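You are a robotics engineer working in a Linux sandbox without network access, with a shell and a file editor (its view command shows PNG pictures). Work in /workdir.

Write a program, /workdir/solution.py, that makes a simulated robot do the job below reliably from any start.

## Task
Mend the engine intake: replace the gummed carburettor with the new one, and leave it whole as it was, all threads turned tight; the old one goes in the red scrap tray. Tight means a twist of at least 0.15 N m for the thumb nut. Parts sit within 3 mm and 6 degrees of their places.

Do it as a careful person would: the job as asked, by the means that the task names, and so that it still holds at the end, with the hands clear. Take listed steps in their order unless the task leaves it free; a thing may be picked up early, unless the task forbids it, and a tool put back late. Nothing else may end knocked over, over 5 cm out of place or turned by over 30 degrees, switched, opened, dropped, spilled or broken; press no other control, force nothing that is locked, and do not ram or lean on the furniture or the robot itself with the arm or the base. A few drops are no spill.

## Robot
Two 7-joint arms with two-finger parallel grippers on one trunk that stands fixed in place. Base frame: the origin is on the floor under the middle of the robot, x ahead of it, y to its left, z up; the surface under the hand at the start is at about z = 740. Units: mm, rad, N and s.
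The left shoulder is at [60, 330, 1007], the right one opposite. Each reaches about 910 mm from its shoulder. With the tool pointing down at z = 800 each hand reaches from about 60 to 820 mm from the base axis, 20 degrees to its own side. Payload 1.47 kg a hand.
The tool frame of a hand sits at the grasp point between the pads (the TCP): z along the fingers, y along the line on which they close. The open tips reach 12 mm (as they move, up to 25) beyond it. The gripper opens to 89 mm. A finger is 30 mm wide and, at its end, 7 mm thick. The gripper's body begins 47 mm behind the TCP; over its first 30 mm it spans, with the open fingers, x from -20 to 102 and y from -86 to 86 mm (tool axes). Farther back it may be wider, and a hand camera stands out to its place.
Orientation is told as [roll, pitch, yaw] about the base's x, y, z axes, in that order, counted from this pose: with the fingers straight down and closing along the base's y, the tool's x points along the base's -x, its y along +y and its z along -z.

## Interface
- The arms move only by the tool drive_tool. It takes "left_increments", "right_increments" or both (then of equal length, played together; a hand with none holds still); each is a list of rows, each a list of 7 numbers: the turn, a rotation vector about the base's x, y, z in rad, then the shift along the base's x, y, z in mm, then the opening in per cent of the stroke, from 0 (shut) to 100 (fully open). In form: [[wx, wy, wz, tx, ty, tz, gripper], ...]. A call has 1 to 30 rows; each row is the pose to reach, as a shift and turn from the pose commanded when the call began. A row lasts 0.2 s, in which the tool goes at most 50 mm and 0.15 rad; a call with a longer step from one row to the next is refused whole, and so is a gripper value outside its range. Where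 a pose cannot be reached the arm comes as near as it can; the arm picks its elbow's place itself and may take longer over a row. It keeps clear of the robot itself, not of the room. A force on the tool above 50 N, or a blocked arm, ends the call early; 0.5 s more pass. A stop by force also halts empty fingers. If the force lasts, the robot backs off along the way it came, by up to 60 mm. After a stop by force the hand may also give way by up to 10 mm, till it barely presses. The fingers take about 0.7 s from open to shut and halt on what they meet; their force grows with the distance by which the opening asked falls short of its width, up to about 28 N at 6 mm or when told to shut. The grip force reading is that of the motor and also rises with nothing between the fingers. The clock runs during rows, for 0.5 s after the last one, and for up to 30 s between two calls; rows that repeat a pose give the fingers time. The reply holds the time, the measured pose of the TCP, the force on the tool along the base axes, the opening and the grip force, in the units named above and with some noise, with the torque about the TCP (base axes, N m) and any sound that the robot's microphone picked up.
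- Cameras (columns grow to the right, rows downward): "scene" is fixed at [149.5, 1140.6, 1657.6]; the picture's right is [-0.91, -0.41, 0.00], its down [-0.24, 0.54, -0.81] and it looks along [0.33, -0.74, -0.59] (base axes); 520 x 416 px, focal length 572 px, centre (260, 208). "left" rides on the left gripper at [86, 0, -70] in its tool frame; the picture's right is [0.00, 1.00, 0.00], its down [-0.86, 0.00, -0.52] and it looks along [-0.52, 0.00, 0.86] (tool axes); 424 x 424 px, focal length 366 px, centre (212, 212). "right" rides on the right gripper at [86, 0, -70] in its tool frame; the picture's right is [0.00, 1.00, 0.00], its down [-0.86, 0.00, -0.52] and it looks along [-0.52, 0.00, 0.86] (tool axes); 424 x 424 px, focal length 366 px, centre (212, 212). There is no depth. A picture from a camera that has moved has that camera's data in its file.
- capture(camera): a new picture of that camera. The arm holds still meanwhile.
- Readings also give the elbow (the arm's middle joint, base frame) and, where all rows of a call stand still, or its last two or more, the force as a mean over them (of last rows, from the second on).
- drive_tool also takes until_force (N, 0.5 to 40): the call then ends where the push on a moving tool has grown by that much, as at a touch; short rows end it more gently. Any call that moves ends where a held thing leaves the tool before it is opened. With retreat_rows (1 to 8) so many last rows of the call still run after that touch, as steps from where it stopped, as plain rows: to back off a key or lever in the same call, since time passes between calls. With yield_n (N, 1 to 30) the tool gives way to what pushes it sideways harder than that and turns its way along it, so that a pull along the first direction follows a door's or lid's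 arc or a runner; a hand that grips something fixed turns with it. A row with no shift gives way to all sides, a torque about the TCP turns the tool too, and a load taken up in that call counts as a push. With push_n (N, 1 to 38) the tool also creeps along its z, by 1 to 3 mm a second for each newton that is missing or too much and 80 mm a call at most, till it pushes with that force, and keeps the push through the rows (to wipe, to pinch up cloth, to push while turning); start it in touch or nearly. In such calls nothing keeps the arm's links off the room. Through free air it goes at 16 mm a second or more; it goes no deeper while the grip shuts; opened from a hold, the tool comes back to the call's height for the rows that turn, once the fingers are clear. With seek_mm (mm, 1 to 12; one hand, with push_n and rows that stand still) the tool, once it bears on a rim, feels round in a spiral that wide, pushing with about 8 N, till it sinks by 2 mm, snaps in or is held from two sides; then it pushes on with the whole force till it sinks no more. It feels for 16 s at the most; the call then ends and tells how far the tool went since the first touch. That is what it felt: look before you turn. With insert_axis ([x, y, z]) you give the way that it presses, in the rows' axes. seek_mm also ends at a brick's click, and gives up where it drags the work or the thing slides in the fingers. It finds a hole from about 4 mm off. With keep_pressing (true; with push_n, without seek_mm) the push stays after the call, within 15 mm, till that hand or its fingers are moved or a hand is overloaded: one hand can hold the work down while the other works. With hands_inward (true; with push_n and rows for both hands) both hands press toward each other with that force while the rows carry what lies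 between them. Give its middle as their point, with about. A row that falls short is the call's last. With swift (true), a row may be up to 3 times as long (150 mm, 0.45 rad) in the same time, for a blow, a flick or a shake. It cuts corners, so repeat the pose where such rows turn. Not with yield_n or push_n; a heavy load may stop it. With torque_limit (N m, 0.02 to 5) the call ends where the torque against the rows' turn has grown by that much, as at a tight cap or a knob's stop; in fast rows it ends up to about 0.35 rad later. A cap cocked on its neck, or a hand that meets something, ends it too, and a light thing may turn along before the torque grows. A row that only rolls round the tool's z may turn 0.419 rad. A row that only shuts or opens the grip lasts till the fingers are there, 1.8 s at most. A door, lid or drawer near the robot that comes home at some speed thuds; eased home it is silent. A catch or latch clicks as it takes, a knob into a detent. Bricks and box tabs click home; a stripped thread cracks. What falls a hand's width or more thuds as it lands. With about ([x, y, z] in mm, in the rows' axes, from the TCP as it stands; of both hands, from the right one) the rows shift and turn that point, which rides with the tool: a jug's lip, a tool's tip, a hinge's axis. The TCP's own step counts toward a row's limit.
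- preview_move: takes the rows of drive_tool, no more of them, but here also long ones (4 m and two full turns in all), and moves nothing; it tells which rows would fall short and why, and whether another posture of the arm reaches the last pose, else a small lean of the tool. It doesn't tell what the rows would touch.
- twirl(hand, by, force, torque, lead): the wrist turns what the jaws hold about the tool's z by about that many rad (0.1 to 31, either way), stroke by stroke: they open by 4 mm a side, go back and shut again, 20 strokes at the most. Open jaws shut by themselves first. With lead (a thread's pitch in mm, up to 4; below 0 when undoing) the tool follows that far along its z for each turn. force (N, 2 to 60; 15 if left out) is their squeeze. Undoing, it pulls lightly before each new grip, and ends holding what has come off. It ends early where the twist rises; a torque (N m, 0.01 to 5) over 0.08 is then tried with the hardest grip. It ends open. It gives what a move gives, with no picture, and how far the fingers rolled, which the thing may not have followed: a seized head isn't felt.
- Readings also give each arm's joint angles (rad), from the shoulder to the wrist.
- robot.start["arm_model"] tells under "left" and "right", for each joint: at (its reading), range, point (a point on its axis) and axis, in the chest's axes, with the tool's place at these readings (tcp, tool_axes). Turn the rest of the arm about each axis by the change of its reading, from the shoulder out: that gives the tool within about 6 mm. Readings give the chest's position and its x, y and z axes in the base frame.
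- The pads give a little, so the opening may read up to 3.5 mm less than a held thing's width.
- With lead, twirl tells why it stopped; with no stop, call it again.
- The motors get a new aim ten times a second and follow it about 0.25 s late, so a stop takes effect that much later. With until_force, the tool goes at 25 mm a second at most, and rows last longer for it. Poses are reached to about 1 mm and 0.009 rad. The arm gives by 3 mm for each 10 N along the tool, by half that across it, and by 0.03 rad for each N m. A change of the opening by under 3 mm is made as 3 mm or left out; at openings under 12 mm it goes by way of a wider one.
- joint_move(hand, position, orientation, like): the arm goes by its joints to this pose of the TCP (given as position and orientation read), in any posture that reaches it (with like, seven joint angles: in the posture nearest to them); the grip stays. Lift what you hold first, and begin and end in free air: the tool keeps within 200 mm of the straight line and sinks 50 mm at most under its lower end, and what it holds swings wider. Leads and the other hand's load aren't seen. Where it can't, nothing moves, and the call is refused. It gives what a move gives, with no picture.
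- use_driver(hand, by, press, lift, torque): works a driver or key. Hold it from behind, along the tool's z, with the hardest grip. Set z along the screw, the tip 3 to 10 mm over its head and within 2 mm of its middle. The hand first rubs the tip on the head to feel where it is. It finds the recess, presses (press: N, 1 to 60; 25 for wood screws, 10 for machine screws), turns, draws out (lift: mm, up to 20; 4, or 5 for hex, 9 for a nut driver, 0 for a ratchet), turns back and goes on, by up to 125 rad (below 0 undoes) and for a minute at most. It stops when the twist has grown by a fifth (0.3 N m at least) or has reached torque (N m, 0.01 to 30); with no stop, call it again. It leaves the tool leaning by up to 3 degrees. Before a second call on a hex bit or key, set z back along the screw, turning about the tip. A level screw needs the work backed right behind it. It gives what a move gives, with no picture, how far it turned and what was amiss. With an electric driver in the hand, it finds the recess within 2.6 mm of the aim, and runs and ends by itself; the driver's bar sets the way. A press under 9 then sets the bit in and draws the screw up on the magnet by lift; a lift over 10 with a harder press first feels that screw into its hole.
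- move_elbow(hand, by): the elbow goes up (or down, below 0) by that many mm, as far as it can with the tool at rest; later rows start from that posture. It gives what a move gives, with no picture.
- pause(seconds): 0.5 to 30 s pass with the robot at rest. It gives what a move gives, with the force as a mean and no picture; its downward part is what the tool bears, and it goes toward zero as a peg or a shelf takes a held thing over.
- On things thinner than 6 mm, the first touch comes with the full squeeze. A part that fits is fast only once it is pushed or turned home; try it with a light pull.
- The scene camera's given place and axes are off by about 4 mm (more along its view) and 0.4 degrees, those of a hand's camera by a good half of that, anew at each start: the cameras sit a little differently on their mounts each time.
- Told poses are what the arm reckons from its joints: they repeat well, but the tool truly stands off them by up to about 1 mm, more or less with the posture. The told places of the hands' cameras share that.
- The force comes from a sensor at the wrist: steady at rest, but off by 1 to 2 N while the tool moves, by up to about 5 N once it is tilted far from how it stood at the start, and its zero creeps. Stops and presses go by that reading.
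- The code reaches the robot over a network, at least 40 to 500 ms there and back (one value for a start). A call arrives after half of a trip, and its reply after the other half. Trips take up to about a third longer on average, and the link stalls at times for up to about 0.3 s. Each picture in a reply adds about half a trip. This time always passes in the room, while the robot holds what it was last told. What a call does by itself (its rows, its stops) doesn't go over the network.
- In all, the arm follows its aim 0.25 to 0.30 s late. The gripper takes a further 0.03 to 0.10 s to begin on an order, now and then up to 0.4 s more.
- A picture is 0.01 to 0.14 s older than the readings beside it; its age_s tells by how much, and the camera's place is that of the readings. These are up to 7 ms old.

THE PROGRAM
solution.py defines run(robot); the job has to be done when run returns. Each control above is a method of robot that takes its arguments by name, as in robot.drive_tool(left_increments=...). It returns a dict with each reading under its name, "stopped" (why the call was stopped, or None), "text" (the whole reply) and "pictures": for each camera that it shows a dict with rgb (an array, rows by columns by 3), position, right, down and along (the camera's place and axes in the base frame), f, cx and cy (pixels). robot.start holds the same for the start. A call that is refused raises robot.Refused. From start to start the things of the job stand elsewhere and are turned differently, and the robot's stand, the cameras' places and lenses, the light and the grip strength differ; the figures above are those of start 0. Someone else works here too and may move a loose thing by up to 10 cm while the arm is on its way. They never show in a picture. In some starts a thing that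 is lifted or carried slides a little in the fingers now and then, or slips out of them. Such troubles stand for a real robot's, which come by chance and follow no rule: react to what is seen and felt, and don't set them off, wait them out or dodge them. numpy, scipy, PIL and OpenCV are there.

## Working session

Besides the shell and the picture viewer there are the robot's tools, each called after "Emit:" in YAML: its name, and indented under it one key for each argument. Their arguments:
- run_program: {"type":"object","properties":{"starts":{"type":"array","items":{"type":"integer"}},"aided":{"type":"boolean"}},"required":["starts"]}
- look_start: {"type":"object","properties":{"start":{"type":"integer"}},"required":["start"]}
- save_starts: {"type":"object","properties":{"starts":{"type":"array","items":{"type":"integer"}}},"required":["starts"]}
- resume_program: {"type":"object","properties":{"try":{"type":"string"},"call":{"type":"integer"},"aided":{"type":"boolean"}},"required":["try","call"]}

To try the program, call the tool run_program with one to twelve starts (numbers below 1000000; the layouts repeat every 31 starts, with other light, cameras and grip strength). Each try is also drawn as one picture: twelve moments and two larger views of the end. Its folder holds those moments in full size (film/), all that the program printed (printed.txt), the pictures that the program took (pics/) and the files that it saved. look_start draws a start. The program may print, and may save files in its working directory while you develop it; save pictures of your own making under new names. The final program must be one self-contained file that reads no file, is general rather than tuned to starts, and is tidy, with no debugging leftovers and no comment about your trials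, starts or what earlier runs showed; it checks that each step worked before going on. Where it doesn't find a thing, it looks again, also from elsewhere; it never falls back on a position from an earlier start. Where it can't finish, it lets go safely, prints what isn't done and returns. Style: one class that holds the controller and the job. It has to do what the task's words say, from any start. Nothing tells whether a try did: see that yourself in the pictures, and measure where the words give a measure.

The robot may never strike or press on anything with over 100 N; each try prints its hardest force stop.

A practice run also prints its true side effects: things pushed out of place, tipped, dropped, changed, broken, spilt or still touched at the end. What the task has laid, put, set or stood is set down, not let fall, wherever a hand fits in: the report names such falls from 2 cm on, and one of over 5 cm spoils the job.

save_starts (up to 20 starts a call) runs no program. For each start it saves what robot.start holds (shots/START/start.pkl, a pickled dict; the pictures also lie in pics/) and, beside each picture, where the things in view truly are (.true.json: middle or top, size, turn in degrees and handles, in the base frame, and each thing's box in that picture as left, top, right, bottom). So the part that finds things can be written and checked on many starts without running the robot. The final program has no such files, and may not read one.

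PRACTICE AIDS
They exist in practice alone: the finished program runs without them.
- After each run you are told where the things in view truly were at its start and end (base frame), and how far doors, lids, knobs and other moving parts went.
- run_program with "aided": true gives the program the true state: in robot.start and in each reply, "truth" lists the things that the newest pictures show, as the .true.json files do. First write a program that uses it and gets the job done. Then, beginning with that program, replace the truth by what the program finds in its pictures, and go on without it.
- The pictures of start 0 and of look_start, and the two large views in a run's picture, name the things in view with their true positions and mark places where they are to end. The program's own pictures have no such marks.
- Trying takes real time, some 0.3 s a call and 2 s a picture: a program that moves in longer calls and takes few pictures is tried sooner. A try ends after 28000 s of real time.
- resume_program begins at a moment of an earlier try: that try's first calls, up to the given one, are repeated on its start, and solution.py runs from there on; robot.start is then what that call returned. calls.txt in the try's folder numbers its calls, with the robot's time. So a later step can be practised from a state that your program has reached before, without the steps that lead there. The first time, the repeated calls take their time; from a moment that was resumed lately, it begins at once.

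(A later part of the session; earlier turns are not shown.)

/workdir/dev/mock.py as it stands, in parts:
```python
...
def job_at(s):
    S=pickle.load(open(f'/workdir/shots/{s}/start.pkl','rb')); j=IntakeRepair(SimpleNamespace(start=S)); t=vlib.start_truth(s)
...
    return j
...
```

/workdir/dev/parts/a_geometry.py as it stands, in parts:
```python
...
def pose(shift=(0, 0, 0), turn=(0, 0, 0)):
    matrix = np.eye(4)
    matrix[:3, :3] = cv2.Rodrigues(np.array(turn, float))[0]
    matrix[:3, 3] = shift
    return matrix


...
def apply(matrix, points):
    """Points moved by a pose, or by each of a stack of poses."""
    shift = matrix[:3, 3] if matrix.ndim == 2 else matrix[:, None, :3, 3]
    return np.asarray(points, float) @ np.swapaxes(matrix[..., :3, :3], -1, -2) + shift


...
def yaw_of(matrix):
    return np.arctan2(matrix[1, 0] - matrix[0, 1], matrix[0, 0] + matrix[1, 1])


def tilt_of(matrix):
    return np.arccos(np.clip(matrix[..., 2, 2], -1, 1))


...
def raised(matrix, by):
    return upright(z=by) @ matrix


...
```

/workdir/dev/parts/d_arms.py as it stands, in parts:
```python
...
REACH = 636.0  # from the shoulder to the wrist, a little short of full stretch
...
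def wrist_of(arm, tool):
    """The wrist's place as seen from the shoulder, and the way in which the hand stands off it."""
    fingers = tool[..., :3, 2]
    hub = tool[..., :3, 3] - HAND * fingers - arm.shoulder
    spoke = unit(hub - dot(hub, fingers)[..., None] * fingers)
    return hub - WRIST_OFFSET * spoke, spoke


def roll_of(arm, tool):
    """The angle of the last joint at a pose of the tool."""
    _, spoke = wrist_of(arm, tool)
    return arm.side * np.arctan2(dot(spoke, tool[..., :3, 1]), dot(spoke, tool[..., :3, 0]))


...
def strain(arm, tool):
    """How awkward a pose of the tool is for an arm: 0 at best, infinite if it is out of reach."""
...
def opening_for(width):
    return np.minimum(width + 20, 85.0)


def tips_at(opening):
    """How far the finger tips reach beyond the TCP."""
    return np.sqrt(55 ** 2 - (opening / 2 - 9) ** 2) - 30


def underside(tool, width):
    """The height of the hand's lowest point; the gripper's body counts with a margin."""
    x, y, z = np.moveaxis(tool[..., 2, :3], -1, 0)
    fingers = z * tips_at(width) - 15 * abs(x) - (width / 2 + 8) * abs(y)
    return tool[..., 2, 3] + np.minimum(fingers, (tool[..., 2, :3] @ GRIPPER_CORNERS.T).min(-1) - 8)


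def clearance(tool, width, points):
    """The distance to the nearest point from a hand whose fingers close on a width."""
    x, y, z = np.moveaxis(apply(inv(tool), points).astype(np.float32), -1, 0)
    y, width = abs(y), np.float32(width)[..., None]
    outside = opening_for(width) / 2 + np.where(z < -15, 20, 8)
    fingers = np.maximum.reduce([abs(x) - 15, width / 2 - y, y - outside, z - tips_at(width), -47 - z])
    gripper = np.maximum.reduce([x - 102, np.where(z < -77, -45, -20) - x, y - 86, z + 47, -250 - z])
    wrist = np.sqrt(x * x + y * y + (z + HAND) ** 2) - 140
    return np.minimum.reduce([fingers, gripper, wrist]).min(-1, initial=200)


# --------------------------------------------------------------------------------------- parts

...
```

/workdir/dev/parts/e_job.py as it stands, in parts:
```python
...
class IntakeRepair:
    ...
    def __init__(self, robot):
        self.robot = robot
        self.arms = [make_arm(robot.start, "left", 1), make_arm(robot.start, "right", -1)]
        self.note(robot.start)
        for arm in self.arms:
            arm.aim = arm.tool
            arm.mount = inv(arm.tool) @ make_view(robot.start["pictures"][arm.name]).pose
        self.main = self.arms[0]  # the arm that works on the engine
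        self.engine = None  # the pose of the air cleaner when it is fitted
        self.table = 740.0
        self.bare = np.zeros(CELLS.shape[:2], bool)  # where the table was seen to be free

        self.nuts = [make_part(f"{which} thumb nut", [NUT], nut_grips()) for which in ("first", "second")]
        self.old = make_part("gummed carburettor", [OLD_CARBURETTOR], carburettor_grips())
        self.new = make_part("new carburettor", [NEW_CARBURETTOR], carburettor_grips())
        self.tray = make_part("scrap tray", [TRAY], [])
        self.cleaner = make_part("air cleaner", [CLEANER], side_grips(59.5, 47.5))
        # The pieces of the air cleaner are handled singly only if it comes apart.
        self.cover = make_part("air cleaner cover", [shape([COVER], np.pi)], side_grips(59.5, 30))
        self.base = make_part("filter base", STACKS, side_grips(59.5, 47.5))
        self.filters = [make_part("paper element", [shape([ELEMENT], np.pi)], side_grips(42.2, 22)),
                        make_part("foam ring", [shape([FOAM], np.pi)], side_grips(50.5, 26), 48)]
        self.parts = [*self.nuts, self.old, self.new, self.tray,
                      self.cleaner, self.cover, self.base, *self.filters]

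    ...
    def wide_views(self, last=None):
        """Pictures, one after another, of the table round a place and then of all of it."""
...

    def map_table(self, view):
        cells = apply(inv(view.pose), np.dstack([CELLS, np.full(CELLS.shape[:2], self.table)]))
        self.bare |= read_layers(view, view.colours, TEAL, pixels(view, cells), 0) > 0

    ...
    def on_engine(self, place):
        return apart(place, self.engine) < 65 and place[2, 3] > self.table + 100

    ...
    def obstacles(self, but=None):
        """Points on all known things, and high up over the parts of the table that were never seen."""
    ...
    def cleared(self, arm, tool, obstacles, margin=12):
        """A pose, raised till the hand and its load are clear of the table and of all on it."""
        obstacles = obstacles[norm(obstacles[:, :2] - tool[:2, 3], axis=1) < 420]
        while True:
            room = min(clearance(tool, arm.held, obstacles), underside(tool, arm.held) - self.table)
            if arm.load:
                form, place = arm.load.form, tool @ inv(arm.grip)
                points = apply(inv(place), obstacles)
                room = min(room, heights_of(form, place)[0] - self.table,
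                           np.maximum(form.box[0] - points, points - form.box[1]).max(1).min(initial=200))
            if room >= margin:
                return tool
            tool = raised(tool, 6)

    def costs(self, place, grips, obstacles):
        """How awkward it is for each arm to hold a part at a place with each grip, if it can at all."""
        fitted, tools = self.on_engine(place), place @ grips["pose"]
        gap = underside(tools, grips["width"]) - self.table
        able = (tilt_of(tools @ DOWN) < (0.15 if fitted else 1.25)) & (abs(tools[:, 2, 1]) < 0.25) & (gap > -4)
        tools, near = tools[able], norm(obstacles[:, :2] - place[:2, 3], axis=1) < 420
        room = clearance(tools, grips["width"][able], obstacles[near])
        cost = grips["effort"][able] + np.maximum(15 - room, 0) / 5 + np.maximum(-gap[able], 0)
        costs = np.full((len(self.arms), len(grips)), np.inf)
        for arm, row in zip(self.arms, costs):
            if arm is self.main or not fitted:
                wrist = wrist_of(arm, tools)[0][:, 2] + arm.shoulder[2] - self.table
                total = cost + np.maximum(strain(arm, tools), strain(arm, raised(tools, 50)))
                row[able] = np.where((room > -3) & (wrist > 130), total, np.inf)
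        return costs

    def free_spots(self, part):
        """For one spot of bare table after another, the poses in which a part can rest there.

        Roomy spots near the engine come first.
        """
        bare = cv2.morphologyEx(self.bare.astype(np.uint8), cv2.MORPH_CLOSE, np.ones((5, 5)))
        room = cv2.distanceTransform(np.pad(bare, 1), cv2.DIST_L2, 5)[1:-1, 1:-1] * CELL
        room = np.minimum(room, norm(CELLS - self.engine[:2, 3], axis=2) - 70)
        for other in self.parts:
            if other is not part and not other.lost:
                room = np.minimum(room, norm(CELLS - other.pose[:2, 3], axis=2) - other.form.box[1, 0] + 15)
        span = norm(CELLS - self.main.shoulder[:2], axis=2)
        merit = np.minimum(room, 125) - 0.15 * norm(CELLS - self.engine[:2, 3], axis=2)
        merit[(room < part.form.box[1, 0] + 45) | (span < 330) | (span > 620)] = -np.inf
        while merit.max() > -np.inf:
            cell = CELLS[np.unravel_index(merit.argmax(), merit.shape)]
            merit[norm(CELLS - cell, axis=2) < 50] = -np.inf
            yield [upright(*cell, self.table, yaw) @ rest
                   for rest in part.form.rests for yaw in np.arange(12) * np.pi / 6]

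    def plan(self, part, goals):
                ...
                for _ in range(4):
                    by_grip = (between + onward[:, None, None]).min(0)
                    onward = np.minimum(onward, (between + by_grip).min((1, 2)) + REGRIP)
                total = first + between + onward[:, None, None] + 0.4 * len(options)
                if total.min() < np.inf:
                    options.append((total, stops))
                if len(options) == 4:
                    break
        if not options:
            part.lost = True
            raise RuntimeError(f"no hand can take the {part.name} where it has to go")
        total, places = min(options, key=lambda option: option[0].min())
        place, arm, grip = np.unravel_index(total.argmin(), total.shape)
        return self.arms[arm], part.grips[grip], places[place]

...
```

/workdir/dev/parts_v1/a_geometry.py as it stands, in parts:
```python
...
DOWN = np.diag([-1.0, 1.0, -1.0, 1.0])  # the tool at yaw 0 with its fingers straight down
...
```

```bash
                    self.grasp(arm, part, part.pose @ grip["pose"])
                    return arm, goal
            except RuntimeError:
                self.distrust(part, grip)
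                raise
        raise RuntimeError(f"the {part.name} is never where it was seen")

    def distrust(self, part, grip):
        """Make a grip that failed, and those like it, less attractive."""
        part.grips["effort"] += [agree(each, grip["pose"], 15, 0.3) for each in part.grips["pose"]]

    def grasp(self, arm, part, tool):
        tool = raised(tool, max(self.table - 1.5 - underside(tool, arm.held), 0))
        self.reach(arm, raised(tool, arm.aim[2, 3] - tool[2, 3]))
        self.reach(arm, tool, until_force=5)
        self.set_fingers(arm, part.squeeze)
        self.rest(arm)
        if not -7 < arm.width - arm.held < 3:
            raise RuntimeError(f"the fingers missed the {part.name}")
        arm.load, arm.grip = part, inv(part.pose) @ arm.tool
        self.lift(arm)

    def lift(self, arm):
        """Draw the held part straight up, off the studs if it is on them."""
        part = arm.load
        place = arm.tool @ inv(arm.grip)
        goal = within_reach(arm, raised(arm.aim, 25))
        if self.on_engine(place):
            goal = raised(arm.aim, self.engine[2, 3] + STUD_TOP + 15 - heights_of(part.form, place)[0])
        if self.move(arm, goal, until_force=12):
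            part.mounted = self.on_engine(place)
            raise RuntimeError(f"the {part.name} is stuck")
        part.mounted = False

    def let_go(self, arm):
        """Open the fingers and draw them up and away from what they held."""
        if arm.load:
            arm.load.pose, arm.load = arm.tool @ inv(arm.grip), None
        self.set_fingers(arm, opening_for(arm.held))
        self.move(arm, within_reach(arm, raised(arm.aim, 70)))

    def set_down(self, arm, place):
        part = arm.load
        self.carry(arm, raised(place @ arm.grip, 20))
        if self.feel_down(arm, place @ arm.grip, 3) > 22:
            self.doubt_table(place[:2, 3])
            raise RuntimeError(f"something is in the way of the {part.name}")
        self.let_go(arm)
        if not self.sight(part, self.look(arm), part.pose, 25) and not self.look_for(part, part.pose):
            raise RuntimeError(f"the {part.name} isn't where it was put")

    def put_aside(self, arm):
        """Set the held part down on a free spot, upright if that can be done."""
        part, grips = arm.load, grip_table([(arm.grip, arm.held, 0)])
        obstacles = self.obstacles(but=part)
        for stops in self.free_spots(part):
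            costs = [self.costs(stop, grips, obstacles)[self.arms.index(arm), 0] + REGRIP * tilt_of(stop)
                     + 0.2 * abs(roll_of(arm, stop @ arm.grip) - arm.roll) for stop in stops]
            if min(costs) < np.inf:
                return self.set_down(arm, stops[np.argmin(costs)])
        raise RuntimeError(f"there is no room for the {part.name}")

    def fetch(self, part, goals):
        """Get a part into a hand that can take it to one of its goals. Returns arm and goal."""
        for _ in range(7):
            arm, goal = self.take(part, goals)
            if any(goal is each for each in goals):
                return arm, goal
            self.set_down(arm, goal)
        raise RuntimeError(f"the {part.name} can't be brought where it has to go")

    def hold_over(self, arm, place, gap):
        """Bring the held part to so many mm over a place, as it is seen to lie in the hand."""
        self.carry(arm, raised(place @ arm.grip, gap + 12))
        self.check_grip(arm)
        self.reach(arm, raised(place @ arm.grip, gap), until_force=5)
        self.settle(arm, place @ arm.grip)

    def mount(self, part):
        """Slide a part down the studs onto its seat."""
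        self.locate(part)
        if part.mounted:
            return
        arm, seat = self.fetch(part, [part.seat])
        self.hold_over(arm, seat, self.engine[2, 3] + STUD_TOP + 4 - heights_of(part.form, seat)[0])
        stopped = self.move(arm, raised(arm.aim, -12), step=1.2, until_force=4)
        for _ in range(4):
            if stopped:
                self.drive(arm, [np.zeros(6)] * 2, push_n=8, seek_mm=5)
            left = self.feel_down(arm, raised(arm.aim, (seat @ arm.grip - arm.aim)[2, 3]), 4)
            stopped = left > 6
            if not stopped:
                break
        else:
            raise RuntimeError(f"the {part.name} doesn't go onto the studs")
        if left < -4.5 and part.form is CLEANER:
            for point in np.linspace(part.pose[:2, 3], seat[:2, 3], 8):
                self.doubt_table(point)
            arm.load = self.split_cleaner()
            raise RuntimeError("the filter base has dropped out of the air cleaner")
        self.let_go(arm)
        if not (self.sight(part, self.look(arm), seat, 5) and part.mounted):
            raise RuntimeError(f"the {part.name} doesn't show on its seat")

    def split_cleaner(self):
        """Note that what was taken for the whole air cleaner is only its cover, and return that."""
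        if self.cleaner is not self.cover:
            self.cover.pose, self.cover.lost = self.cleaner.pose, self.cleaner.lost
            self.cleaner.pose, self.cleaner.lost = None, True
            self.cleaner = self.cover
        return self.cover

    def recover(self):
        """After a mishap: put down what is held, get the hands clear and find what was lost."""
        self.free_hands()
        for part in self.parts:
            if part.lost and part.pose is not None and self.search(part) and part.form is CLEANER:
                if self.spot(self.base, next(self.wide_views(part.pose)), []):
                    self.split_cleaner()

    def free_hands(self):
        for arm in self.arms:
            if arm.load and not arm.load.mounted:
                self.put_aside(arm)
            elif not arm.parked:
                self.let_go(arm)

    # ----------------------------------------------------------------------------- the threads

    def reach_nut(self, nut, way):
        """Bring the open fingers round a nut on its stud, wound back for a stroke (way 1 undoes)."""
        arm = self.main
        tool = rolled_to(arm, nut.pose @ NUT_GRIP, -way * arm.side * ROLL)
        arm.held = nut.grips["width"][0]
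        self.go_to(arm, raised(tool, 35), opening_for(arm.held))
        self.reach(arm, tool, until_force=5)

    def regrip(self, arm, nut, way):
        """Grip a nut on its stud afresh, wound back for a stroke. Returns the idle force and twist."""
        arm.load = None
        self.set_fingers(arm, 33)
        self.move(arm, upright(*nut.pose[:3, 3], yaw_of(arm.aim @ DOWN)) @ NUT_GRIP)
        self.turn(arm, -way * ROLL - arm.side * (arm.roll + wrap(roll_of(arm, arm.aim) - arm.roll)))
        idle = arm.force, arm.twist
        self.set_fingers(arm, 0)
        if abs(arm.width - arm.held) > 3:
            raise RuntimeError(f"the fingers missed the {nut.name}")
        arm.load, arm.grip = nut, inv(nut.pose) @ arm.tool
        return idle

    def stroke(self, arm, nut, angle, **options):
        """Turn the gripped nut and follow its thread. Returns whether the twist stopped it."""
        before = arm.roll
        stopped = self.turn(arm, angle, angle * PITCH / (2 * np.pi), **options)
        turned = arm.side * (arm.roll - before) if stopped else angle
        nut.pose = raised(nut.pose, turned * PITCH / (2 * np.pi))
        return stopped

    def threaded(self, arm, idle_force):
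        """Try the gripped nut with a light pull. One that is free stays lifted."""
        self.drive(arm, [(0, 0, 0, 0, 0, 3.5)] * 3)
        if arm.force > idle_force - 2.5:
            return False
        self.move(arm, raised(arm.aim, -3.5))
        return True

    def remove_nut(self, nut):
        arm = self.main
        if nut.mounted:
            nut.pose = upright(*nut.seat[:2, 3], nut.pose[2, 3])
            self.reach_nut(nut, 1)
            for _ in range(12):
                idle_force, _ = self.regrip(arm, nut, 1)
                self.stroke(arm, nut, 2 * ROLL)
                if not self.threaded(arm, idle_force):
                    break
            else:
                raise RuntimeError(f"the {nut.name} doesn't come off")
            self.lift(arm)
            self.put_aside(arm)
        elif not nut.lost and self.on_engine(nut.pose):
            self.set_down(*self.take(nut))

    def start_nut(self, nut):
        """Set a nut on its stud and turn it till it has caught the thread."""
        on_tip = raised(nut.seat, THREAD)
        arm, _ = self.fetch(nut, [on_tip])
        wound = pointing_down(arm, on_tip[:3, 3], arm.side * ROLL)
        goal = on_tip @ upright(yaw=yaw_of(wound @ DOWN) - yaw_of(on_tip @ arm.grip @ DOWN))
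        self.hold_over(arm, goal, 7)
        for _ in range(3):
            self.rest(arm)
            idle_force = arm.force
            if abs(self.feel_down(arm, goal @ arm.grip, 2)) > 4:
                raise RuntimeError(f"the {nut.name} missed its stud")
            nut.pose = goal
            self.move(arm, raised(arm.aim, -1.5))
            for _ in range(2):
                self.stroke(arm, nut, -ROLL, axis=goal[:3, 3], step=0.145)
            if self.threaded(arm, idle_force):
                nut.mounted = True
                return
            self.move(arm, raised(arm.aim, 6))
            for _ in range(2):
                self.turn(arm, ROLL, axis=goal[:3, 3], step=0.145)
        raise RuntimeError(f"the {nut.name} doesn't catch its thread")

    def screw_on(self, nut):
        arm = self.main
        if nut.mounted:
            nut.pose = upright(*nut.seat[:2, 3], nut.pose[2, 3])
            self.reach_nut(nut, -1)
        else:
            self.start_nut(nut)
        for _ in range(12):
            self.regrip(arm, nut, -1)
            if self.stroke(arm, nut, -2 * ROLL, torque_limit=0.1):
                break
        for _ in range(5):
            _, idle_twist = self.regrip(arm, nut, -1)
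            self.stroke(arm, nut, -2.9, step=0.1, torque_limit=TIGHT)
            self.stroke(arm, nut, -0.09, step=0.03)
            if arm.twist - idle_twist > 0.85 * TIGHT:
                break
        else:
            raise RuntimeError(f"the {nut.name} doesn't get tight")
        self.let_go(arm)
        if nut.pose[2, 3] > nut.seat[2, 3] + 3:
            self.remove_nut(nut)
            raise RuntimeError(f"the {nut.name} jammed before it was home")

    # ------------------------------------------------------------------------------- the steps

    def find_engine(self):
        for view in self.wide_views():
            rests = [upright(z=self.table - TABLE_TOP)]
            rough, score = best_of(find_resting(view, INTAKE, rests, (600, 0), 650))
            if score > LIKELY and self.measure_engine(rough):
                return
        raise LookupError("the engine is nowhere to be seen")

    def measure_engine(self, rough):
        """Measure the intake from three sides; this also tells how the hand's camera really sits."""
        arm = self.main = min(self.arms, key=lambda each: norm(rough[:3, 3] - each.shoulder))
        self.go_to(arm, pointing_down(arm, rough[:3, 3] + (0, 0, PASSAGE), -np.pi / 2), STROKE)
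        rests = [upright(z=rough[2, 3])]
        rough, score = best_of(find_resting(self.look(arm), INTAKE, rests, rough[:2, 3], 80, play=5))
        if score < SURE:
            return False
        views = []
        for roll in (-np.pi / 2, 0, np.pi / 2):
            self.go_to(arm, pointing_down(arm, rough[:3, 3] + (0, 0, 90), roll), STROKE)
            views.append(self.look(arm))
        rough[2, 3] = self.touch_nut(arm, rough) - NUT_TOP

        def model(values):
            engine, correction = rough @ upright(*values[:2], 0, values[2]), pose(values[3:6], values[6:])
            return [inv(view.pose @ correction) @ engine for view in views]

        values, score = fit(INTAKE, views, model, (5, 5, 0.05, 2, 2, 2, 0.004, 0.004, 0.004), 6)
        if score < SURE:
            return False
        arm.mount = arm.mount @ pose(values[3:6], values[6:])
        self.note_engine(rough @ upright(*values[:2], 0, values[2]))
        return True

    def touch_nut(self, arm, engine):
        """The height of a nut's top, felt with the tips of the shut fingers."""
        tool = pointing_down(arm, apply(engine, (STUDS[0], 0, NUT_TOP + tips_at(0))), np.pi / 2)
        self.set_fingers(arm, 0)
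        self.reach(arm, raised(tool, 25))
        if not self.move(arm, raised(tool, -20), step=1.2, until_force=3):
            raise RuntimeError("the fingers didn't feel the intake")
        height = arm.tool[2, 3] - tips_at(0)
        self.move(arm, raised(arm.aim, 30))
        return height

    def note_engine(self, engine):
        self.engine, self.table = engine, engine[2, 3] + TABLE_TOP
        for nut, x in zip(self.nuts, STUDS):
            nut.seat = engine @ upright(x, 0, NUT_TOP)
        for part in (self.cleaner, self.cover, self.base, *self.filters):
            part.seat = engine
        self.old.seat = raised(engine, CARBURETTOR_TOP)
        for part in (*self.nuts, self.cleaner):
            part.pose, part.lost, part.mounted = part.seat, False, True

    def find_loose_things(self):
        for part in (self.new, self.tray):
            self.locate(part)

    def remove_nuts(self):
        for nut in self.nuts:
            self.remove_nut(nut)

    def remove_cleaner(self):
        """Take the air cleaner off and note which way round the carburettor sits under it."""
        old = self.old
        for part in (self.cleaner, self.base):
            if part.mounted:
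                self.set_down(*self.take(part))
        for view in self.looks_at(old.seat[:3, 3], 130):
            if self.base.lost and self.sight(self.base, view, self.engine, 5):
                self.split_cleaner()
                raise RuntimeError("the filter base has stayed on the engine")
            if self.sight(old, view, old.seat, 5):
                old.pose = old.seat = self.new.seat = alike(old.seat, old.pose, np.pi)
                old.mounted = True
                return
        raise RuntimeError("the gummed carburettor doesn't show on the engine")

    def scrap_old(self):
        old = self.old
        for _ in range(4):
            self.review(self.tray)
            if not old.mounted:
                self.review(old)
                if self.in_tray(old.pose @ pose(old.form.box.mean(0))):
                    return
            places = [self.tray.pose @ upright(x, 0, 19, yaw) @ upright(y=9)
                      for x in (0, -20, 20) for yaw in np.arange(8) * np.pi / 4]
            self.set_down(*self.fetch(old, places))
        raise RuntimeError("the gummed carburettor doesn't get into the tray")

    def fit_new(self):
        self.mount(self.new)

    def fit_cleaner(self):
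        if self.cleaner is self.cover:
            self.mount(self.base)
            for piece in self.filters[STACKS.index(self.base.form):]:
                if not piece.lost or self.search(piece):
                    self.mount(piece)
                else:
                    print(f"The {piece.name} is missing, unless it is stuck in the cover.")
        self.mount(self.cleaner)

    def inspect(self):
        self.scrap_old()
        for view in self.looks_at(self.engine[:3, 3], 130):
            found, score = refine(view, INTAKE, self.engine, (5, 5, 5, 0.1, 0.1, 0.1), 4)
            if score > SURE and agree(found, self.engine, 3, 0.1):
                return
        raise LookupError("the intake doesn't look whole")

    def withdraw(self):
        self.free_hands()
        for arm in self.arms:
            self.park(arm)

    def attempt(self, step, *arguments):
        """Do a step, recovering from mishaps. Returns whether it was done."""
        for mishaps in range(10):
            try:
                if mishaps:
                    self.recover()
                step(*arguments)
                return True
            except RuntimeError as mishap:
                print(f"Trouble: {mishap}.")
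            except LookupError as loss:
                print(f"Giving up: {loss}.")
                break
        return False

    def run(self):
        steps = [("finding the engine", self.find_engine),
                 ("finding the new carburettor and the tray", self.find_loose_things),
                 ("taking the thumb nuts off", self.remove_nuts),
                 ("taking the air cleaner off", self.remove_cleaner),
                 ("scrapping the gummed carburettor", self.scrap_old),
                 ("fitting the new carburettor", self.fit_new),
                 ("fitting the air cleaner", self.fit_cleaner),
                 *((f"tightening the {nut.name}", self.screw_on, nut) for nut in self.nuts),
                 ("the last look", self.inspect)]
        while steps and self.attempt(*steps[0][1:]):
            steps.pop(0)
        self.attempt(self.withdraw)
        print(f"Not done: {', '.join(step[0] for step in steps)}." if steps else "The intake is mended.")


def run(robot):
    IntakeRepair(robot).run()
EOF
cat > dev/mock.py <<'EOF'
import sys; sys.path.insert(0,'/workdir/dev')
import pickle,glob,time,vlib
exec(''.join(open(f).read() for f in sorted(glob.glob('/workdir/dev/parts/*.py'))))
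np.set_printoptions(precision=2,suppress=True)
def job_at(s):
    S=pickle.load(open(f'/workdir/shots/{s}/start.pkl','rb')); j=IntakeRepair(SimpleNamespace(start=S)); t=vlib.start_truth(s)
    j.note_engine(vlib.tpose(t['air cleaner cover'],910)); j.main=min(j.arms,key=lambda a:norm(j.engine[:3,3]-a.shoulder))
    j.new.pose=vlib.tpose(t['new carburettor'])@pose((0,9,25)); j.tray.pose=vlib.tpose(t['red scrap tray'],775); j.new.lost=j.tray.lost=False
    j.new.seat=j.old.seat; j.map_table(make_view(S['pictures']['scene']))
    return j
def tray_places(j): return [j.tray.pose @ upright(x, 0, 19, yaw) @ upright(y=9) for x in (0, -20, 20) for yaw in np.arange(8) * np.pi / 4]
def rest_no(form,T): return int(np.argmax([r[2,:3]@T[2,:3] for r in form.rests]))
def play(j,p,goals):
    o=''
    for k in range(7):
        try: a,g,goal=j.plan(p,goals)
        except RuntimeError: p.lost=False; return o+' FAIL'
        T0,T1=p.pose@g['pose'],goal@g['pose']; sg=lambda T:np.degrees(tilt_of(T@DOWN))*np.sign(T[2,0]+1e-3)
        o+=' [%s w%.0f e%.1f %.0f>%.0f r%d'%(a.name[0],g['width'],g['effort'],sg(T0),sg(T1),rest_no(p.form,goal))
        p.pose=goal; p.mounted=False
        if not goals or any(goal is x for x in goals): return o+(' %d,%d]'%tuple(goal[:2,3]) if not goals else ']')
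        o+=' %d,%d]'%tuple(goal[:2,3])
    return o+' LOOP'
EOF
cat > dev/t8.py <<'EOF'
from mock import *
for s in range(int(sys.argv[1]),31,2):
    j=job_at(s); t0=time.time(); o='%2d %s'%(s,j.main.name[0])
    j.bare|=(norm(CELLS-j.engine[:2,3],axis=2)<200)&(CELLS[...,0]>230)
    for p in (j.new,j.tray): j.bare|=(norm(CELLS-p.pose[:2,3],axis=2)<130)&(CELLS[...,0]>230)
    for n in j.nuts: o+=play(j,n,[])
    o+=play(j,j.cleaner,[])
    j.old.pose=j.old.seat; j.old.mounted=True; j.old.lost=False
    o+=' OLD'+play(j,j.old,tray_places(j))+' NEW'+play(j,j.new,[j.new.seat])+' CL'+play(j,j.cleaner,[j.engine])
    for n in j.nuts: o+=play(j,n,[raised(n.seat,6)])
    print(o.replace(' e0.0 0>0 r0','').replace(' w25','').replace(' w60',''),'%.1fs'%(time.time()-t0))
EOF
cd dev; (python3 t8.py 0 > ../view/o0.txt & python3 t8.py 1 > ../view/o1.txt; wait); sort -n ../view/o0.txt ../view/o1.txt
```

```text
 0 l [l 430,80] [l 440,210] [l 540,-50] OLD [l w72] NEW [l w72] CL [l] [l] [l] 4.8s
 1 r [r 480,-270] [r 620,-410] [r 490,-140] OLD [r w72 590,-10] [l w72] NEW [r w72 e0.0 10>10 r0 590,-10] [r w72] CL [r] [r] [r] 7.6s
 2 r [r 610,-310] [r 330,-20] FAIL OLD FAIL NEW FAIL CL [r] [r] [r] 10.2s
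 3 l [l 640,460] [l 490,200] [l 390,100] OLD [l w72] NEW FAIL CL [l] [l] [l] 4.0s
 4 r [r 480,-170] [r 620,-310] [r 490,-40] OLD [r w72 450,-290] [l w72 e0.0 10>10 r0] NEW [l w72 e0.0 10>10 r0 450,-290] [r w72] CL [r] [r] [r] 7.1s
 5 r [r 480,-70] [r 490,60] [r 420,160] OLD [r w72 550,-10] [l w72] NEW [l w72 570,10] [r w72] CL [r] [r] [r] 9.6s
 6 r [r 480,-170] [r 620,-310] [r 500,-290] OLD [r w72] NEW [r w72] CL [r] [r] [r] 5.0s
 7 r [r 670,-310] [r 480,-80] FAIL OLD FAIL NEW FAIL CL [r] [r] [r] 8.1s
 8 l [l 380,30] [l 520,270] [l 390,160] OLD [l w72] NEW [l w72] CL [l] [l] [l] 3.7s
 9 r [r 380,-70] [r 390,60] [r 470,-190] OLD [r w72 410,180] [l w72] NEW [l w72 410,180] [r w72] CL [r] [r] [r] 6.3s
10 r [r 430,-220] [r 570,-360] [r 440,-90] OLD [r w72] NEW [r w72 e0.0 10>10 r0 460,-330] [r w72] CL [r] [r] [r] 6.4s
11 r [r 480,-170] [r 590,-40] [r 460,-50] OLD [r w72 670,-400] [r w72 e0.0 10>10 r0] NEW [l w72 e0.0 20>20 r0 510,-270] [r w72] CL [r] [r] [r] 8.6s
12 r [r 390,-40] [r 590,-290] [r 310,20] OLD [r w72 470,10] [l w72] NEW [r w72] CL [r] [r] [r] 6.8s
13 r [r 480,-170] [r 620,-310] [r 530,-260] OLD [r w72] NEW [l w68 e4.0 10>10 r0 420,-80] [r w72] CL [r] [r] [r] 7.0s
14 r [r 490,60] [r 360,70] [r 300,150] OLD [r w72] NEW [r w72] CL [r] [r] [r] 4.3s
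15 r [r 380,-60] [r 460,-180] [r 320,50] OLD [r w72 410,180] [l w72] NEW [r w72] CL [r] [r] [r] 5.3s
16 r [r 620,-310] [r 490,-200] [r 430,-90] OLD [r w72 500,-330] [r w72 e0.0 10>10 r0] NEW [r w72] CL [r] [r] [r] 6.1s
17 r [r 380,-70] [r 520,-210] [r 370,60] OLD [r w72 400,-190] [l w72] NEW [r w72] CL [r] [r] [r] 7.0s
18 r [r 380,30] [r 610,-210] [r 360,150] OLD [r w72 290,-10] [l w72] NEW [r w72] CL [r] [r] [r] 6.7s
19 l [l 380,30] [l 390,160] [l 490,-100] OLD [l w72] NEW [l w72] CL [l] [l] [l] 4.9s
20 l [l 580,260] [l 510,-80] FAIL OLD FAIL NEW FAIL CL [l] [l] [l] 9.2s
21 l [l 580,360] [l 450,160] FAIL OLD FAIL NEW FAIL CL [l] [l] [l] 8.4s
22 l [l 380,130] [l 390,260] [l 680,330] OLD [l w72] NEW [l w72] CL [l] [l] [l] 4.9s
23 r [r 520,-310] [r 390,-200] [r 570,-420] OLD [r w72] NEW [r w72] CL [r] [r] [r] 5.4s
24 r [r 430,-120] [r 670,-260] [r 440,10] OLD [r w72 500,-210] [l w72] NEW [l w72 500,-210] [r w72] CL [r] [r] [r] 8.0s
25 l [l 430,80] [l 440,210] [l 540,-50] OLD [l w72] NEW [l w72 e0.0 10>10 r0 530,300] [l w72] CL [l] [l] [l] 5.4s
26 l [l 620,270] [l 490,-100] [l 390,-30] OLD [l w72] NEW [l w72] CL [l] [l] [l] 4.4s
27 r [r 380,-70] [r 520,-210] [r 390,60] OLD [r w72 400,-190] [l w72] NEW [r w72] CL [r] [r] [r] 5.4s
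28 r [r 430,-30] [r 450,-160] [r 380,200] OLD [r w72 360,50] [l w72] NEW [r w72] CL [r] [r] [r] 5.8s
29 r [r 480,-170] [r 620,-310] [r 490,-40] OLD [r w72 450,-290] [l w72 e0.0 10>10 r0] NEW [l w72 e0.0 30>30 r0 500,-290] [r w72] CL [r] [r] [r] 6.6s
30 r [r 430,-120] [r 570,-260] [r 440,10] OLD [r w72 400,-240] [l w72] NEW [r w72] CL [r] [r] [r] 6.8s
```

```bash
cd /workdir/dev && cat > t14.py <<'EOF'
from mock import *
for s in (3,13,29,11,1,10):
    j=job_at(s); j.bare[3:]=True; p=j.new
    print(s,j.main.name,'engine',j.engine[:2,3],'new',p.pose[:2,3],'yaw %.0f'%np.degrees(yaw_of(p.pose)),'tray',j.tray.pose[:2,3])
    ob=j.obstacles(p); tools=p.pose@p.grips['pose']; W=p.grips['width']
    ok=(tilt_of(tools@DOWN)<1.25)&(abs(tools[:,2,1])<.25)&(underside(tools,W)>736)
    c=j.costs(p.pose,p.grips,ob)
    for ai,a in enumerate(j.arms):
        for k in np.flatnonzero(ok):
            T=tools[k]; sp=norm(wrist_of(a,raised(T,50))[0])
            if sp<REACH+10 and (s==3 or c[ai,k]<c.min()+3): print('  ',a.name,'w',W[k],'e',p.grips['effort'][k],'lean %.0f'%(np.degrees(tilt_of(T@DOWN))*np.sign(T[2,0]+1e-3)),'span %.0f roll %.2f room %.0f cost %.1f'%(sp,roll_of(a,T),clearance(T,W[k],ob),c[ai,k]))
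EOF
python3 t14.py
```

```text
3 left engine [680. 270.] new [869.98 102.23] yaw 167 tray [ 607. -106.]
   left w 68.0 e 4.0 lean 40 span 623 roll 0.06 room -53 cost inf
   left w 68.0 e 4.0 lean 50 span 606 roll 0.09 room -78 cost inf
   left w 68.0 e 4.0 lean 60 span 600 roll 0.14 room -80 cost inf
   left w 68.0 e 4.0 lean 70 span 605 roll 0.47 room -78 cost inf
13 right engine [ 670. -120.] new [702.91   0.98] yaw 153 tray [509.  72.]
   right w 68.0 e 4.0 lean -30 span 591 roll -1.96 room -1 cost 8.9
29 right engine [ 670. -120.] new [799.86 -13.42] yaw 43 tray [711. 158.]
   left w 72.0 e 0.0 lean 30 span 630 roll -0.51 room 30 cost 2.4
   left w 72.0 e 0.0 lean -30 span 630 roll 2.63 room 10 cost 4.6
   left w 72.0 e 0.7 lean 40 span 612 roll -0.63 room 24 cost 4.4
   left w 72.0 e 2.0 lean 30 span 633 roll -0.52 room 27 cost 4.5
11 right engine [ 670. -220.] new [766.11  11.59] yaw 99 tray [620. 161.]
   left w 72.0 e 0.0 lean 20 span 631 roll 0.67 room 49 cost 1.8
   left w 72.0 e 0.0 lean -20 span 631 roll -2.47 room 26 cost 2.4
   left w 72.0 e 0.0 lean 30 span 600 roll 0.76 room 39 cost 1.7
   left w 72.0 e 0.0 lean -30 span 600 roll -2.39 room 9 cost 3.5
   left w 72.0 e 0.7 lean 20 span 633 roll 0.68 room 34 cost 2.5
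   left w 72.0 e 0.7 lean 30 span 605 roll 0.77 room 30 cost 2.5
   left w 72.0 e 0.7 lean 40 span 583 roll 0.90 room 26 cost 3.1
   left w 72.0 e 2.0 lean 20 span 632 roll 0.68 room 38 cost 3.8
   left w 72.0 e 2.0 lean -20 span 632 roll -2.47 room 14 cost 4.6
   left w 72.0 e 2.0 lean 30 span 603 roll 0.76 room 34 cost 3.7
   left w 72.0 e 2.0 lean 40 span 580 roll 0.88 room 30 cost 4.4
   right w 72.0 e 0.0 lean 20 span 630 roll 0.35 room 49 cost 1.7
   right w 72.0 e 0.0 lean 30 span 595 roll 0.40 room 39 cost 1.6
   right w 72.0 e 0.7 lean 20 span 633 roll 0.35 room 34 cost 2.5
   right w 72.0 e 0.7 lean 30 span 601 roll 0.41 room 30 cost 2.4
   right w 72.0 e 0.7 lean 40 span 577 roll 0.50 room 26 cost 4.2
   right w 72.0 e 2.0 lean 20 span 632 roll 0.35 room 38 cost 3.8
   right w 72.0 e 2.0 lean 30 span 598 roll 0.40 room 34 cost 3.6
1 right engine [ 670. -220.] new [752.79 -96.5 ] yaw -60 tray [642. 172.]
   left w 68.0 e 4.0 lean -30 span 631 roll 2.49 room 12 cost 7.9
   right w 68.0 e 4.0 lean -30 span 632 roll -1.58 room 12 cost 7.1
   right w 68.0 e 4.0 lean -20 span 635 roll -1.65 room 11 cost 6.7
10 right engine [ 620. -170.] new [714.84  -7.8 ] yaw 115 tray [517. 138.]
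   right w 72.0 e 0.0 lean 10 span 614 roll 0.02 room 23 cost 0.8
   right w 72.0 e 2.0 lean 10 span 614 roll 0.02 room 14 cost 3.0
```

```bash
cd /workdir && python3 - <<'EOF'
s=open('dev/parts/d_arms.py').read()
a=s.index('def clearance('); b=s.index('# --------------------------------------------------------------------------------------- parts')
s=s[:a]+'''def clearance(arm, tool, width, points):
    """The distance to the nearest point from the forearm and the hand as it closes on a width."""
    x, y, z = np.moveaxis(apply(inv(tool), points).astype(np.float32), -1, 0)
    y, width = abs(y), np.float32(width)[..., None]
    outside = opening_for(width) / 2 + np.where(z < -15, 20, 8)
    gaps = [np.maximum.reduce([abs(x) - 15, width / 2 - y, y - outside, z - tips_at(width), -47 - z]),
            np.maximum.reduce([x - 102, np.where(z < -77, -45, -20) - x, y - 86, z + 47, -300 - z])]
    wrist = wrist_of(arm, tool)[0][..., None, :]
    gaps += [norm(points - arm.shoulder - link, axis=-1) - 70 for link in (wrist, 0.8 * wrist + (0, 0, 25))]
    return np.minimum.reduce(gaps).min(-1, initial=200)


'''+s[b:]
open('dev/parts/d_arms.py','w').write(s)
s=open('dev/parts/e_job.py').read()
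s=s.replace("room = min(clearance(tool, arm.held, obstacles),","room = min(clearance(arm, tool, arm.held, obstacles),")
a=s.index('    def costs('); b=s.index('    def free_spots(')
s=s[:a]+'''    def costs(self, place, grips, obstacles):
        """How awkward it is for each arm to hold a part at a place with each grip, if it can at all."""
        fitted, tools = self.on_engine(place), place @ grips["pose"]
        gap = underside(tools, grips["width"]) - self.table
        steep = (tilt_of(tools @ DOWN) < (0.15 if fitted else 1.25)) & (abs(tools[:, 2, 1]) < 0.25)
        obstacles = obstacles[norm(obstacles[:, :2] - place[:2, 3], axis=1) < 420]
        costs = np.full((len(self.arms), len(grips)), np.inf)
        for arm, row in zip(self.arms, costs):
            if arm is self.main or not fitted:
                cost = np.maximum(strain(arm, tools), strain(arm, raised(tools, 50))) + grips["effort"]
                wrist = wrist_of(arm, tools)[0][:, 2] + arm.shoulder[2] - self.table
                able = steep & (gap > -4) & (wrist > 120) & (cost < np.inf)
                room = clearance(arm, tools[able], grips["width"][able], obstacles)
                row[able] = (cost + np.maximum(-gap, 0))[able] + np.where(room > -3, 0.2, np.inf) * np.maximum(15 - room, 1)
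        return costs

'''+s[b:]
s=s.replace('''                row[able] = (cost + np.maximum(-gap, 0))[able] + np.where(room > -3, 0.2, np.inf) * np.maximum(15 - room, 1)
''','''                cost = cost[able] + np.maximum(-gap[able], 0) + np.maximum(15 - room, 0) / 5
                row[able] = np.where(room > -3, cost, np.inf)
''')
s=s.replace('''        if not options:
            part.lost = True
''','''        if not options:
            part.lost = True
            self.survey()
''')
s=s.replace('''        raise RuntimeError(f"there is no room for the {part.name}")
''','''        self.survey()
        raise RuntimeError(f"there is no room for the {part.name}")
''') if False else s
s=s.replace('''    def map_table(self, view):''','''    def survey(self):
        """Look over all of the table for free room, unless that has been done."""
        while not self.surveyed:
            self.surveyed = bool(list(self.wide_views()))

    def map_table(self, view):''')
s=s.replace('''    def survey(self):
        """Look over all of the table for free room, unless that has been done."""
        while not self.surveyed:
            self.surveyed = bool(list(self.wide_views()))
''','''    def survey(self):
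        """Look over all of the table for free room, unless that has been done."""
        if not self.surveyed:
            self.surveyed = True
            for _ in self.wide_views():
                pass
''')
s=s.replace('''  # where the table was seen to be free
''','''  # where the table was seen to be free
        self.surveyed = False
''')
open('dev/parts/e_job.py','w').write(s)
EOF
cd dev; sed -i 's/^    j.bare|=(norm(CELLS-j.engine.*$/    j.bare[3:]=True; j.surveyed=True/' t8.py; (python3 t8.py 0 > ../view/o0.txt & python3 t8.py 1 > ../view/o1.txt; wait); sort -n ../view/o0.txt ../view/o1.txt | sed 's/CL \[.\] \[.\] \[.\]//'
```

```text
 0 l [l 430,80] [l 440,210] [l 540,-50] OLD [l w72] NEW [l w72]  13.5s
 1 r [r 480,-270] [r 620,-410] [r 490,-140] OLD [r w72 590,-10] [l w72] NEW [r w72 e0.0 10>10 r0 590,-10] [r w72]  15.1s
 2 r [r 520,-310] [r 490,60] [r 650,-300] OLD [r w72 410,-250] [l w72] NEW [r w72]  14.1s
 3 l [l 490,220] [l 630,460] [l 500,350] OLD [l w72] NEW [l w68 e4.0 40>40 r0 600,90] [l w72]  11.7s
 4 r [r 480,-170] [r 620,-310] [r 490,-40] OLD [r w72 450,-290] [l w72 e0.0 10>10 r0] NEW [l w72 e0.0 20>20 r0 500,-290] [r w72]  12.0s
 5 r [r 480,-170] [r 620,-310] [r 490,-40] OLD [r w72 450,-290] [l w72 e0.0 10>10 r0] NEW [r w72 e0.0 10>10 r0 500,-290] [r w72]  12.4s
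 6 r [r 480,-170] [r 620,-310] [r 500,-290] OLD [r w72] NEW [r w72]  8.2s
 7 r [r 480,-170] [r 620,-310] [r 490,-40] OLD [r w72] NEW [l w72 e0.0 20>20 r0 500,-290] [r w72]  11.3s
 8 l [l 380,30] [l 520,270] [l 390,160] OLD [l w72] NEW [l w72]  9.6s
 9 r [r 380,-70] [r 520,-210] [r 390,60] OLD [r w72 400,-190] [l w72] NEW [l w72 400,-190] [r w72]  14.7s
10 r [r 430,-220] [r 570,-360] [r 440,-90] OLD [r w72] NEW [r w72 e0.0 10>10 r0 450,-340] [r w72]  10.7s
11 r [r 480,-270] [r 620,-410] [r 490,-140] OLD [r w72 600,-30] [l w72] NEW [r w72 e0.0 20>20 r0 500,-390] [r w72]  14.4s
12 r [r 380,-170] [r 520,-310] [r 390,-40] OLD [r w72 500,90] [l w72] NEW [r w72]  15.1s
13 r [r 480,-170] [r 620,-310] [r 500,-290] OLD [r w72] NEW [r w72 e0.0 10>10 r0 390,-80] [r w72]  13.7s
14 r [r 380,-170] [r 520,-310] [r 390,-40] OLD [r w72] NEW [r w72]  11.7s
15 r [r 380,-70] [r 520,-210] [r 650,-200] OLD [r w72 400,-190] [l w72] NEW [r w72]  14.8s
16 r [r 620,-310] [r 490,-200] [r 430,-90] OLD [r w72 500,-330] [r w72 e0.0 10>10 r0] NEW [r w72]  12.9s
17 r [r 380,-70] [r 520,-210] [r 650,-200] OLD [r w72 370,60] [l w72] NEW [r w72]  15.7s
18 r [r 380,-70] [r 520,-210] [r 650,-200] OLD [r w72 390,60] [l w72] NEW [r w72]  16.4s
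19 l [l 380,30] [l 390,160] [l 490,-100] OLD [l w72] NEW [l w72]  13.0s
20 l [l 380,30] [l 390,160] [l 490,-100] OLD [l w72] NEW [l w72]  11.0s
21 l [l 430,80] [l 540,-50] [l 380,200] OLD [l w72] NEW [l w72]  12.8s
22 l [l 380,130] [l 520,-10] [l 390,260] OLD [l w72] NEW [l w72]  13.4s
23 r [r 520,-310] [r 390,-200] [r 650,-300] OLD [r w72] NEW [r w72]  10.5s
24 r [r 430,-120] [r 570,-260] [r 440,10] OLD [r w72 450,-240] [l w72] NEW [l w72 450,-240] [r w72]  14.3s
25 l [l 430,80] [l 440,210] [l 540,-50] OLD [l w72] NEW [l w72 e0.0 10>10 r0 530,300] [l w72]  13.6s
26 l [l 620,270] [l 490,-100] [l 390,-30] OLD [l w72] NEW [l w72]  11.4s
27 r [r 380,-70] [r 520,-210] [r 390,60] OLD [r w72 400,-190] [l w72] NEW [r w72]  16.0s
28 r [r 430,-120] [r 570,-260] [r 390,0] OLD [r w72 450,-240] [l w72] NEW [r w72]  12.3s
29 r [r 480,-170] [r 620,-310] [r 490,-40] OLD [r w72 450,-290] [l w72 e0.0 10>10 r0] NEW [l w72 e0.0 30>30 r0 500,-290] [r w72]  14.3s
30 r [r 430,-120] [r 570,-260] [r 440,10] OLD [r w72 400,-240] [l w72] NEW [r w72]  12.3s
```

```bash
cd /workdir; ls; ls dev dev/parts; wc -l dev/parts/*.py; cat dev/build.py; cat dev/hook.py
```

```text
dev
pics
runs
shots
solution.py
start0
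view
dev:
build.py
core.py
grid.py
hook.py
lib.py
mock.py
mont.py
parts
parts_v1
summ.py
t1.py
t10.py
t11.py
t12.py
t13.py
t14.py
t2.py
t3.py
t4.py
t5.py
t6.py
t7.py
t8.py
t9.py
v2.py
vlib.py
x1.py
x10.py
x11.py
x12.py
x2.py
x3.py
x4.py
x5.py
x6.py
x7.py
x8.py
x9.py
xlib.py

dev/parts:
a_geometry.py
b_shapes.py
c_vision.py
d_arms.py
e_job.py
   81 dev/parts/a_geometry.py
  153 dev/parts/b_shapes.py
  216 dev/parts/c_vision.py
  183 dev/parts/d_arms.py
  806 dev/parts/e_job.py
 1439 total
import sys,glob
src=''.join(open(f).read() for f in sorted(glob.glob('/workdir/dev/parts/*.py')))
for extra in sys.argv[1:]: src+=open(extra).read()
open('/workdir/solution.py','w').write(src)
compile(src,'solution.py','exec'); print(len(src.split('\n')),'lines')

# ---------------- dev hook
import time as _time, traceback as _tb, pickle as _pk
_log=open('log.txt','w'); _state={'t':0,'n':0,'depth':0,'cap':0}
def _p(*a):
    print('%6.1f #%d'%(_state['t'],_state['n']),' '*_state['depth']+' '.join(str(x) for x in a),file=_log,flush=True)
def _f(T):
    if T is None: return 'None'
    return '(%.1f %.1f %.1f y%.1f t%.1f)'%(*T[:3,3],np.degrees(yaw_of(T if T[2,2]>0 else T@DOWN)),np.degrees(tilt_of(T if T[2,2]>0 else T@DOWN)))
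def _a(x):
    if isinstance(x,np.ndarray) and x.shape==(4,4): return _f(x)
    if isinstance(x,SimpleNamespace): return getattr(x,'name','view')
    if isinstance(x,(list,tuple)): return '['+','.join(_a(y) for y in x[:3])+']' if len(x)<4 else '[%d]'%len(x)
    if isinstance(x,float): return '%.2f'%x
    return getattr(x,'__name__',str(x))
class _Proxy:
    def __init__(s,r): s._r=r; s.start=r.start; s.Refused=r.Refused
    def __getattr__(s,name):
        def f(**kw):
            _state['n']+=1
            d=getattr(s._r,name)(**kw)
            if name=='capture':
                _state['cap']+=1; _p('capture',kw['camera'],_state['cap'])
                for t in d.get('truth',[]):
                    key=(t['name'],str(t.get('centre',t.get('top'))),t['yaw'],t.get('tilt'))
                    if key not in _seen: _seen.add(key); _p('   TRUE',*key)
                return d
            _state['t']=d['time_s']
            h=kw.get('hand') or ('left' if 'left_increments' in kw else 'right' if 'right_increments' in kw else _state.get('h','left')); _state['h']=h
            opt={k:v for k,v in kw.items() if not k.endswith('increments') and k not in('hand','position','orientation','like','seconds')}
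            extra=[l for l in d['text'].split('\n') if l and not l.startswith(('left_','right_','time_s','chest','left joints','right joints','stops so far'))]
            _p('.',name[:5],h[0],len(kw.get(h+'_increments',[])),opt or '',d[h+'_position'],d[h+'_orientation'],'F',d[h+'_force'],'T',d[h+'_wrist_torque'][2],'w',d[h+'_grip_width'],'q',d[h+'_joint angles'][2],d[h+'_joint angles'][6],extra or '')
            return d
        return f
_seen=set()
def _trace(name,fn):
    def f(self,*a,**k):
        _p('>',name,*[_a(x) for x in a]); _state['depth']+=1
        try: r=fn(self,*a,**k)
        except RuntimeError as e: _p('!!',name,e); raise
        finally: _state['depth']-=1
        if name=='sight': _p('<',name,r,_f(a[0].pose))
        elif name=='check_grip': _p('<',name,'grip',_f(a[0].grip),'part',_f(a[0].tool@inv(a[0].grip)))
        elif r is not None: _p('<',name,_a(r))
        return r
    return f
for _n,_fn in list(vars(IntakeRepair).items()):
    if callable(_fn) and _n not in('__init__','note','call','drive','move','turn','set_fingers','rest','passage','look','cost','ways','obstacles','on_engine','free_spots','all_views','swing','park','come_down','nut_seats','attempt','run','map_table','tray_places','go_over','stroke','floor_at','follow'):
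        setattr(IntakeRepair,_n,_trace(_n,_fn))
def _wrapv(name):
    fn=globals()[name]
    def f(*a,**k):
        t0=_time.process_time(); r=fn(*a,**k); _p(' ~',name,_f(r[0]),'%.2f'%r[1],'%.1fs'%(_time.process_time()-t0)); return r
    globals()[name]=f
for _n in [n for n in list(globals()) if n.startswith('find_')]: _wrapv(_n)
def run(robot):
    job=IntakeRepair(_Proxy(robot))
    try: job.run()
    except Exception: _tb.print_exc(file=_log); print(_tb.format_exc()[-300:])
    print('t=%.0f'%_state['t'],'engine',_f(job.engine))
```

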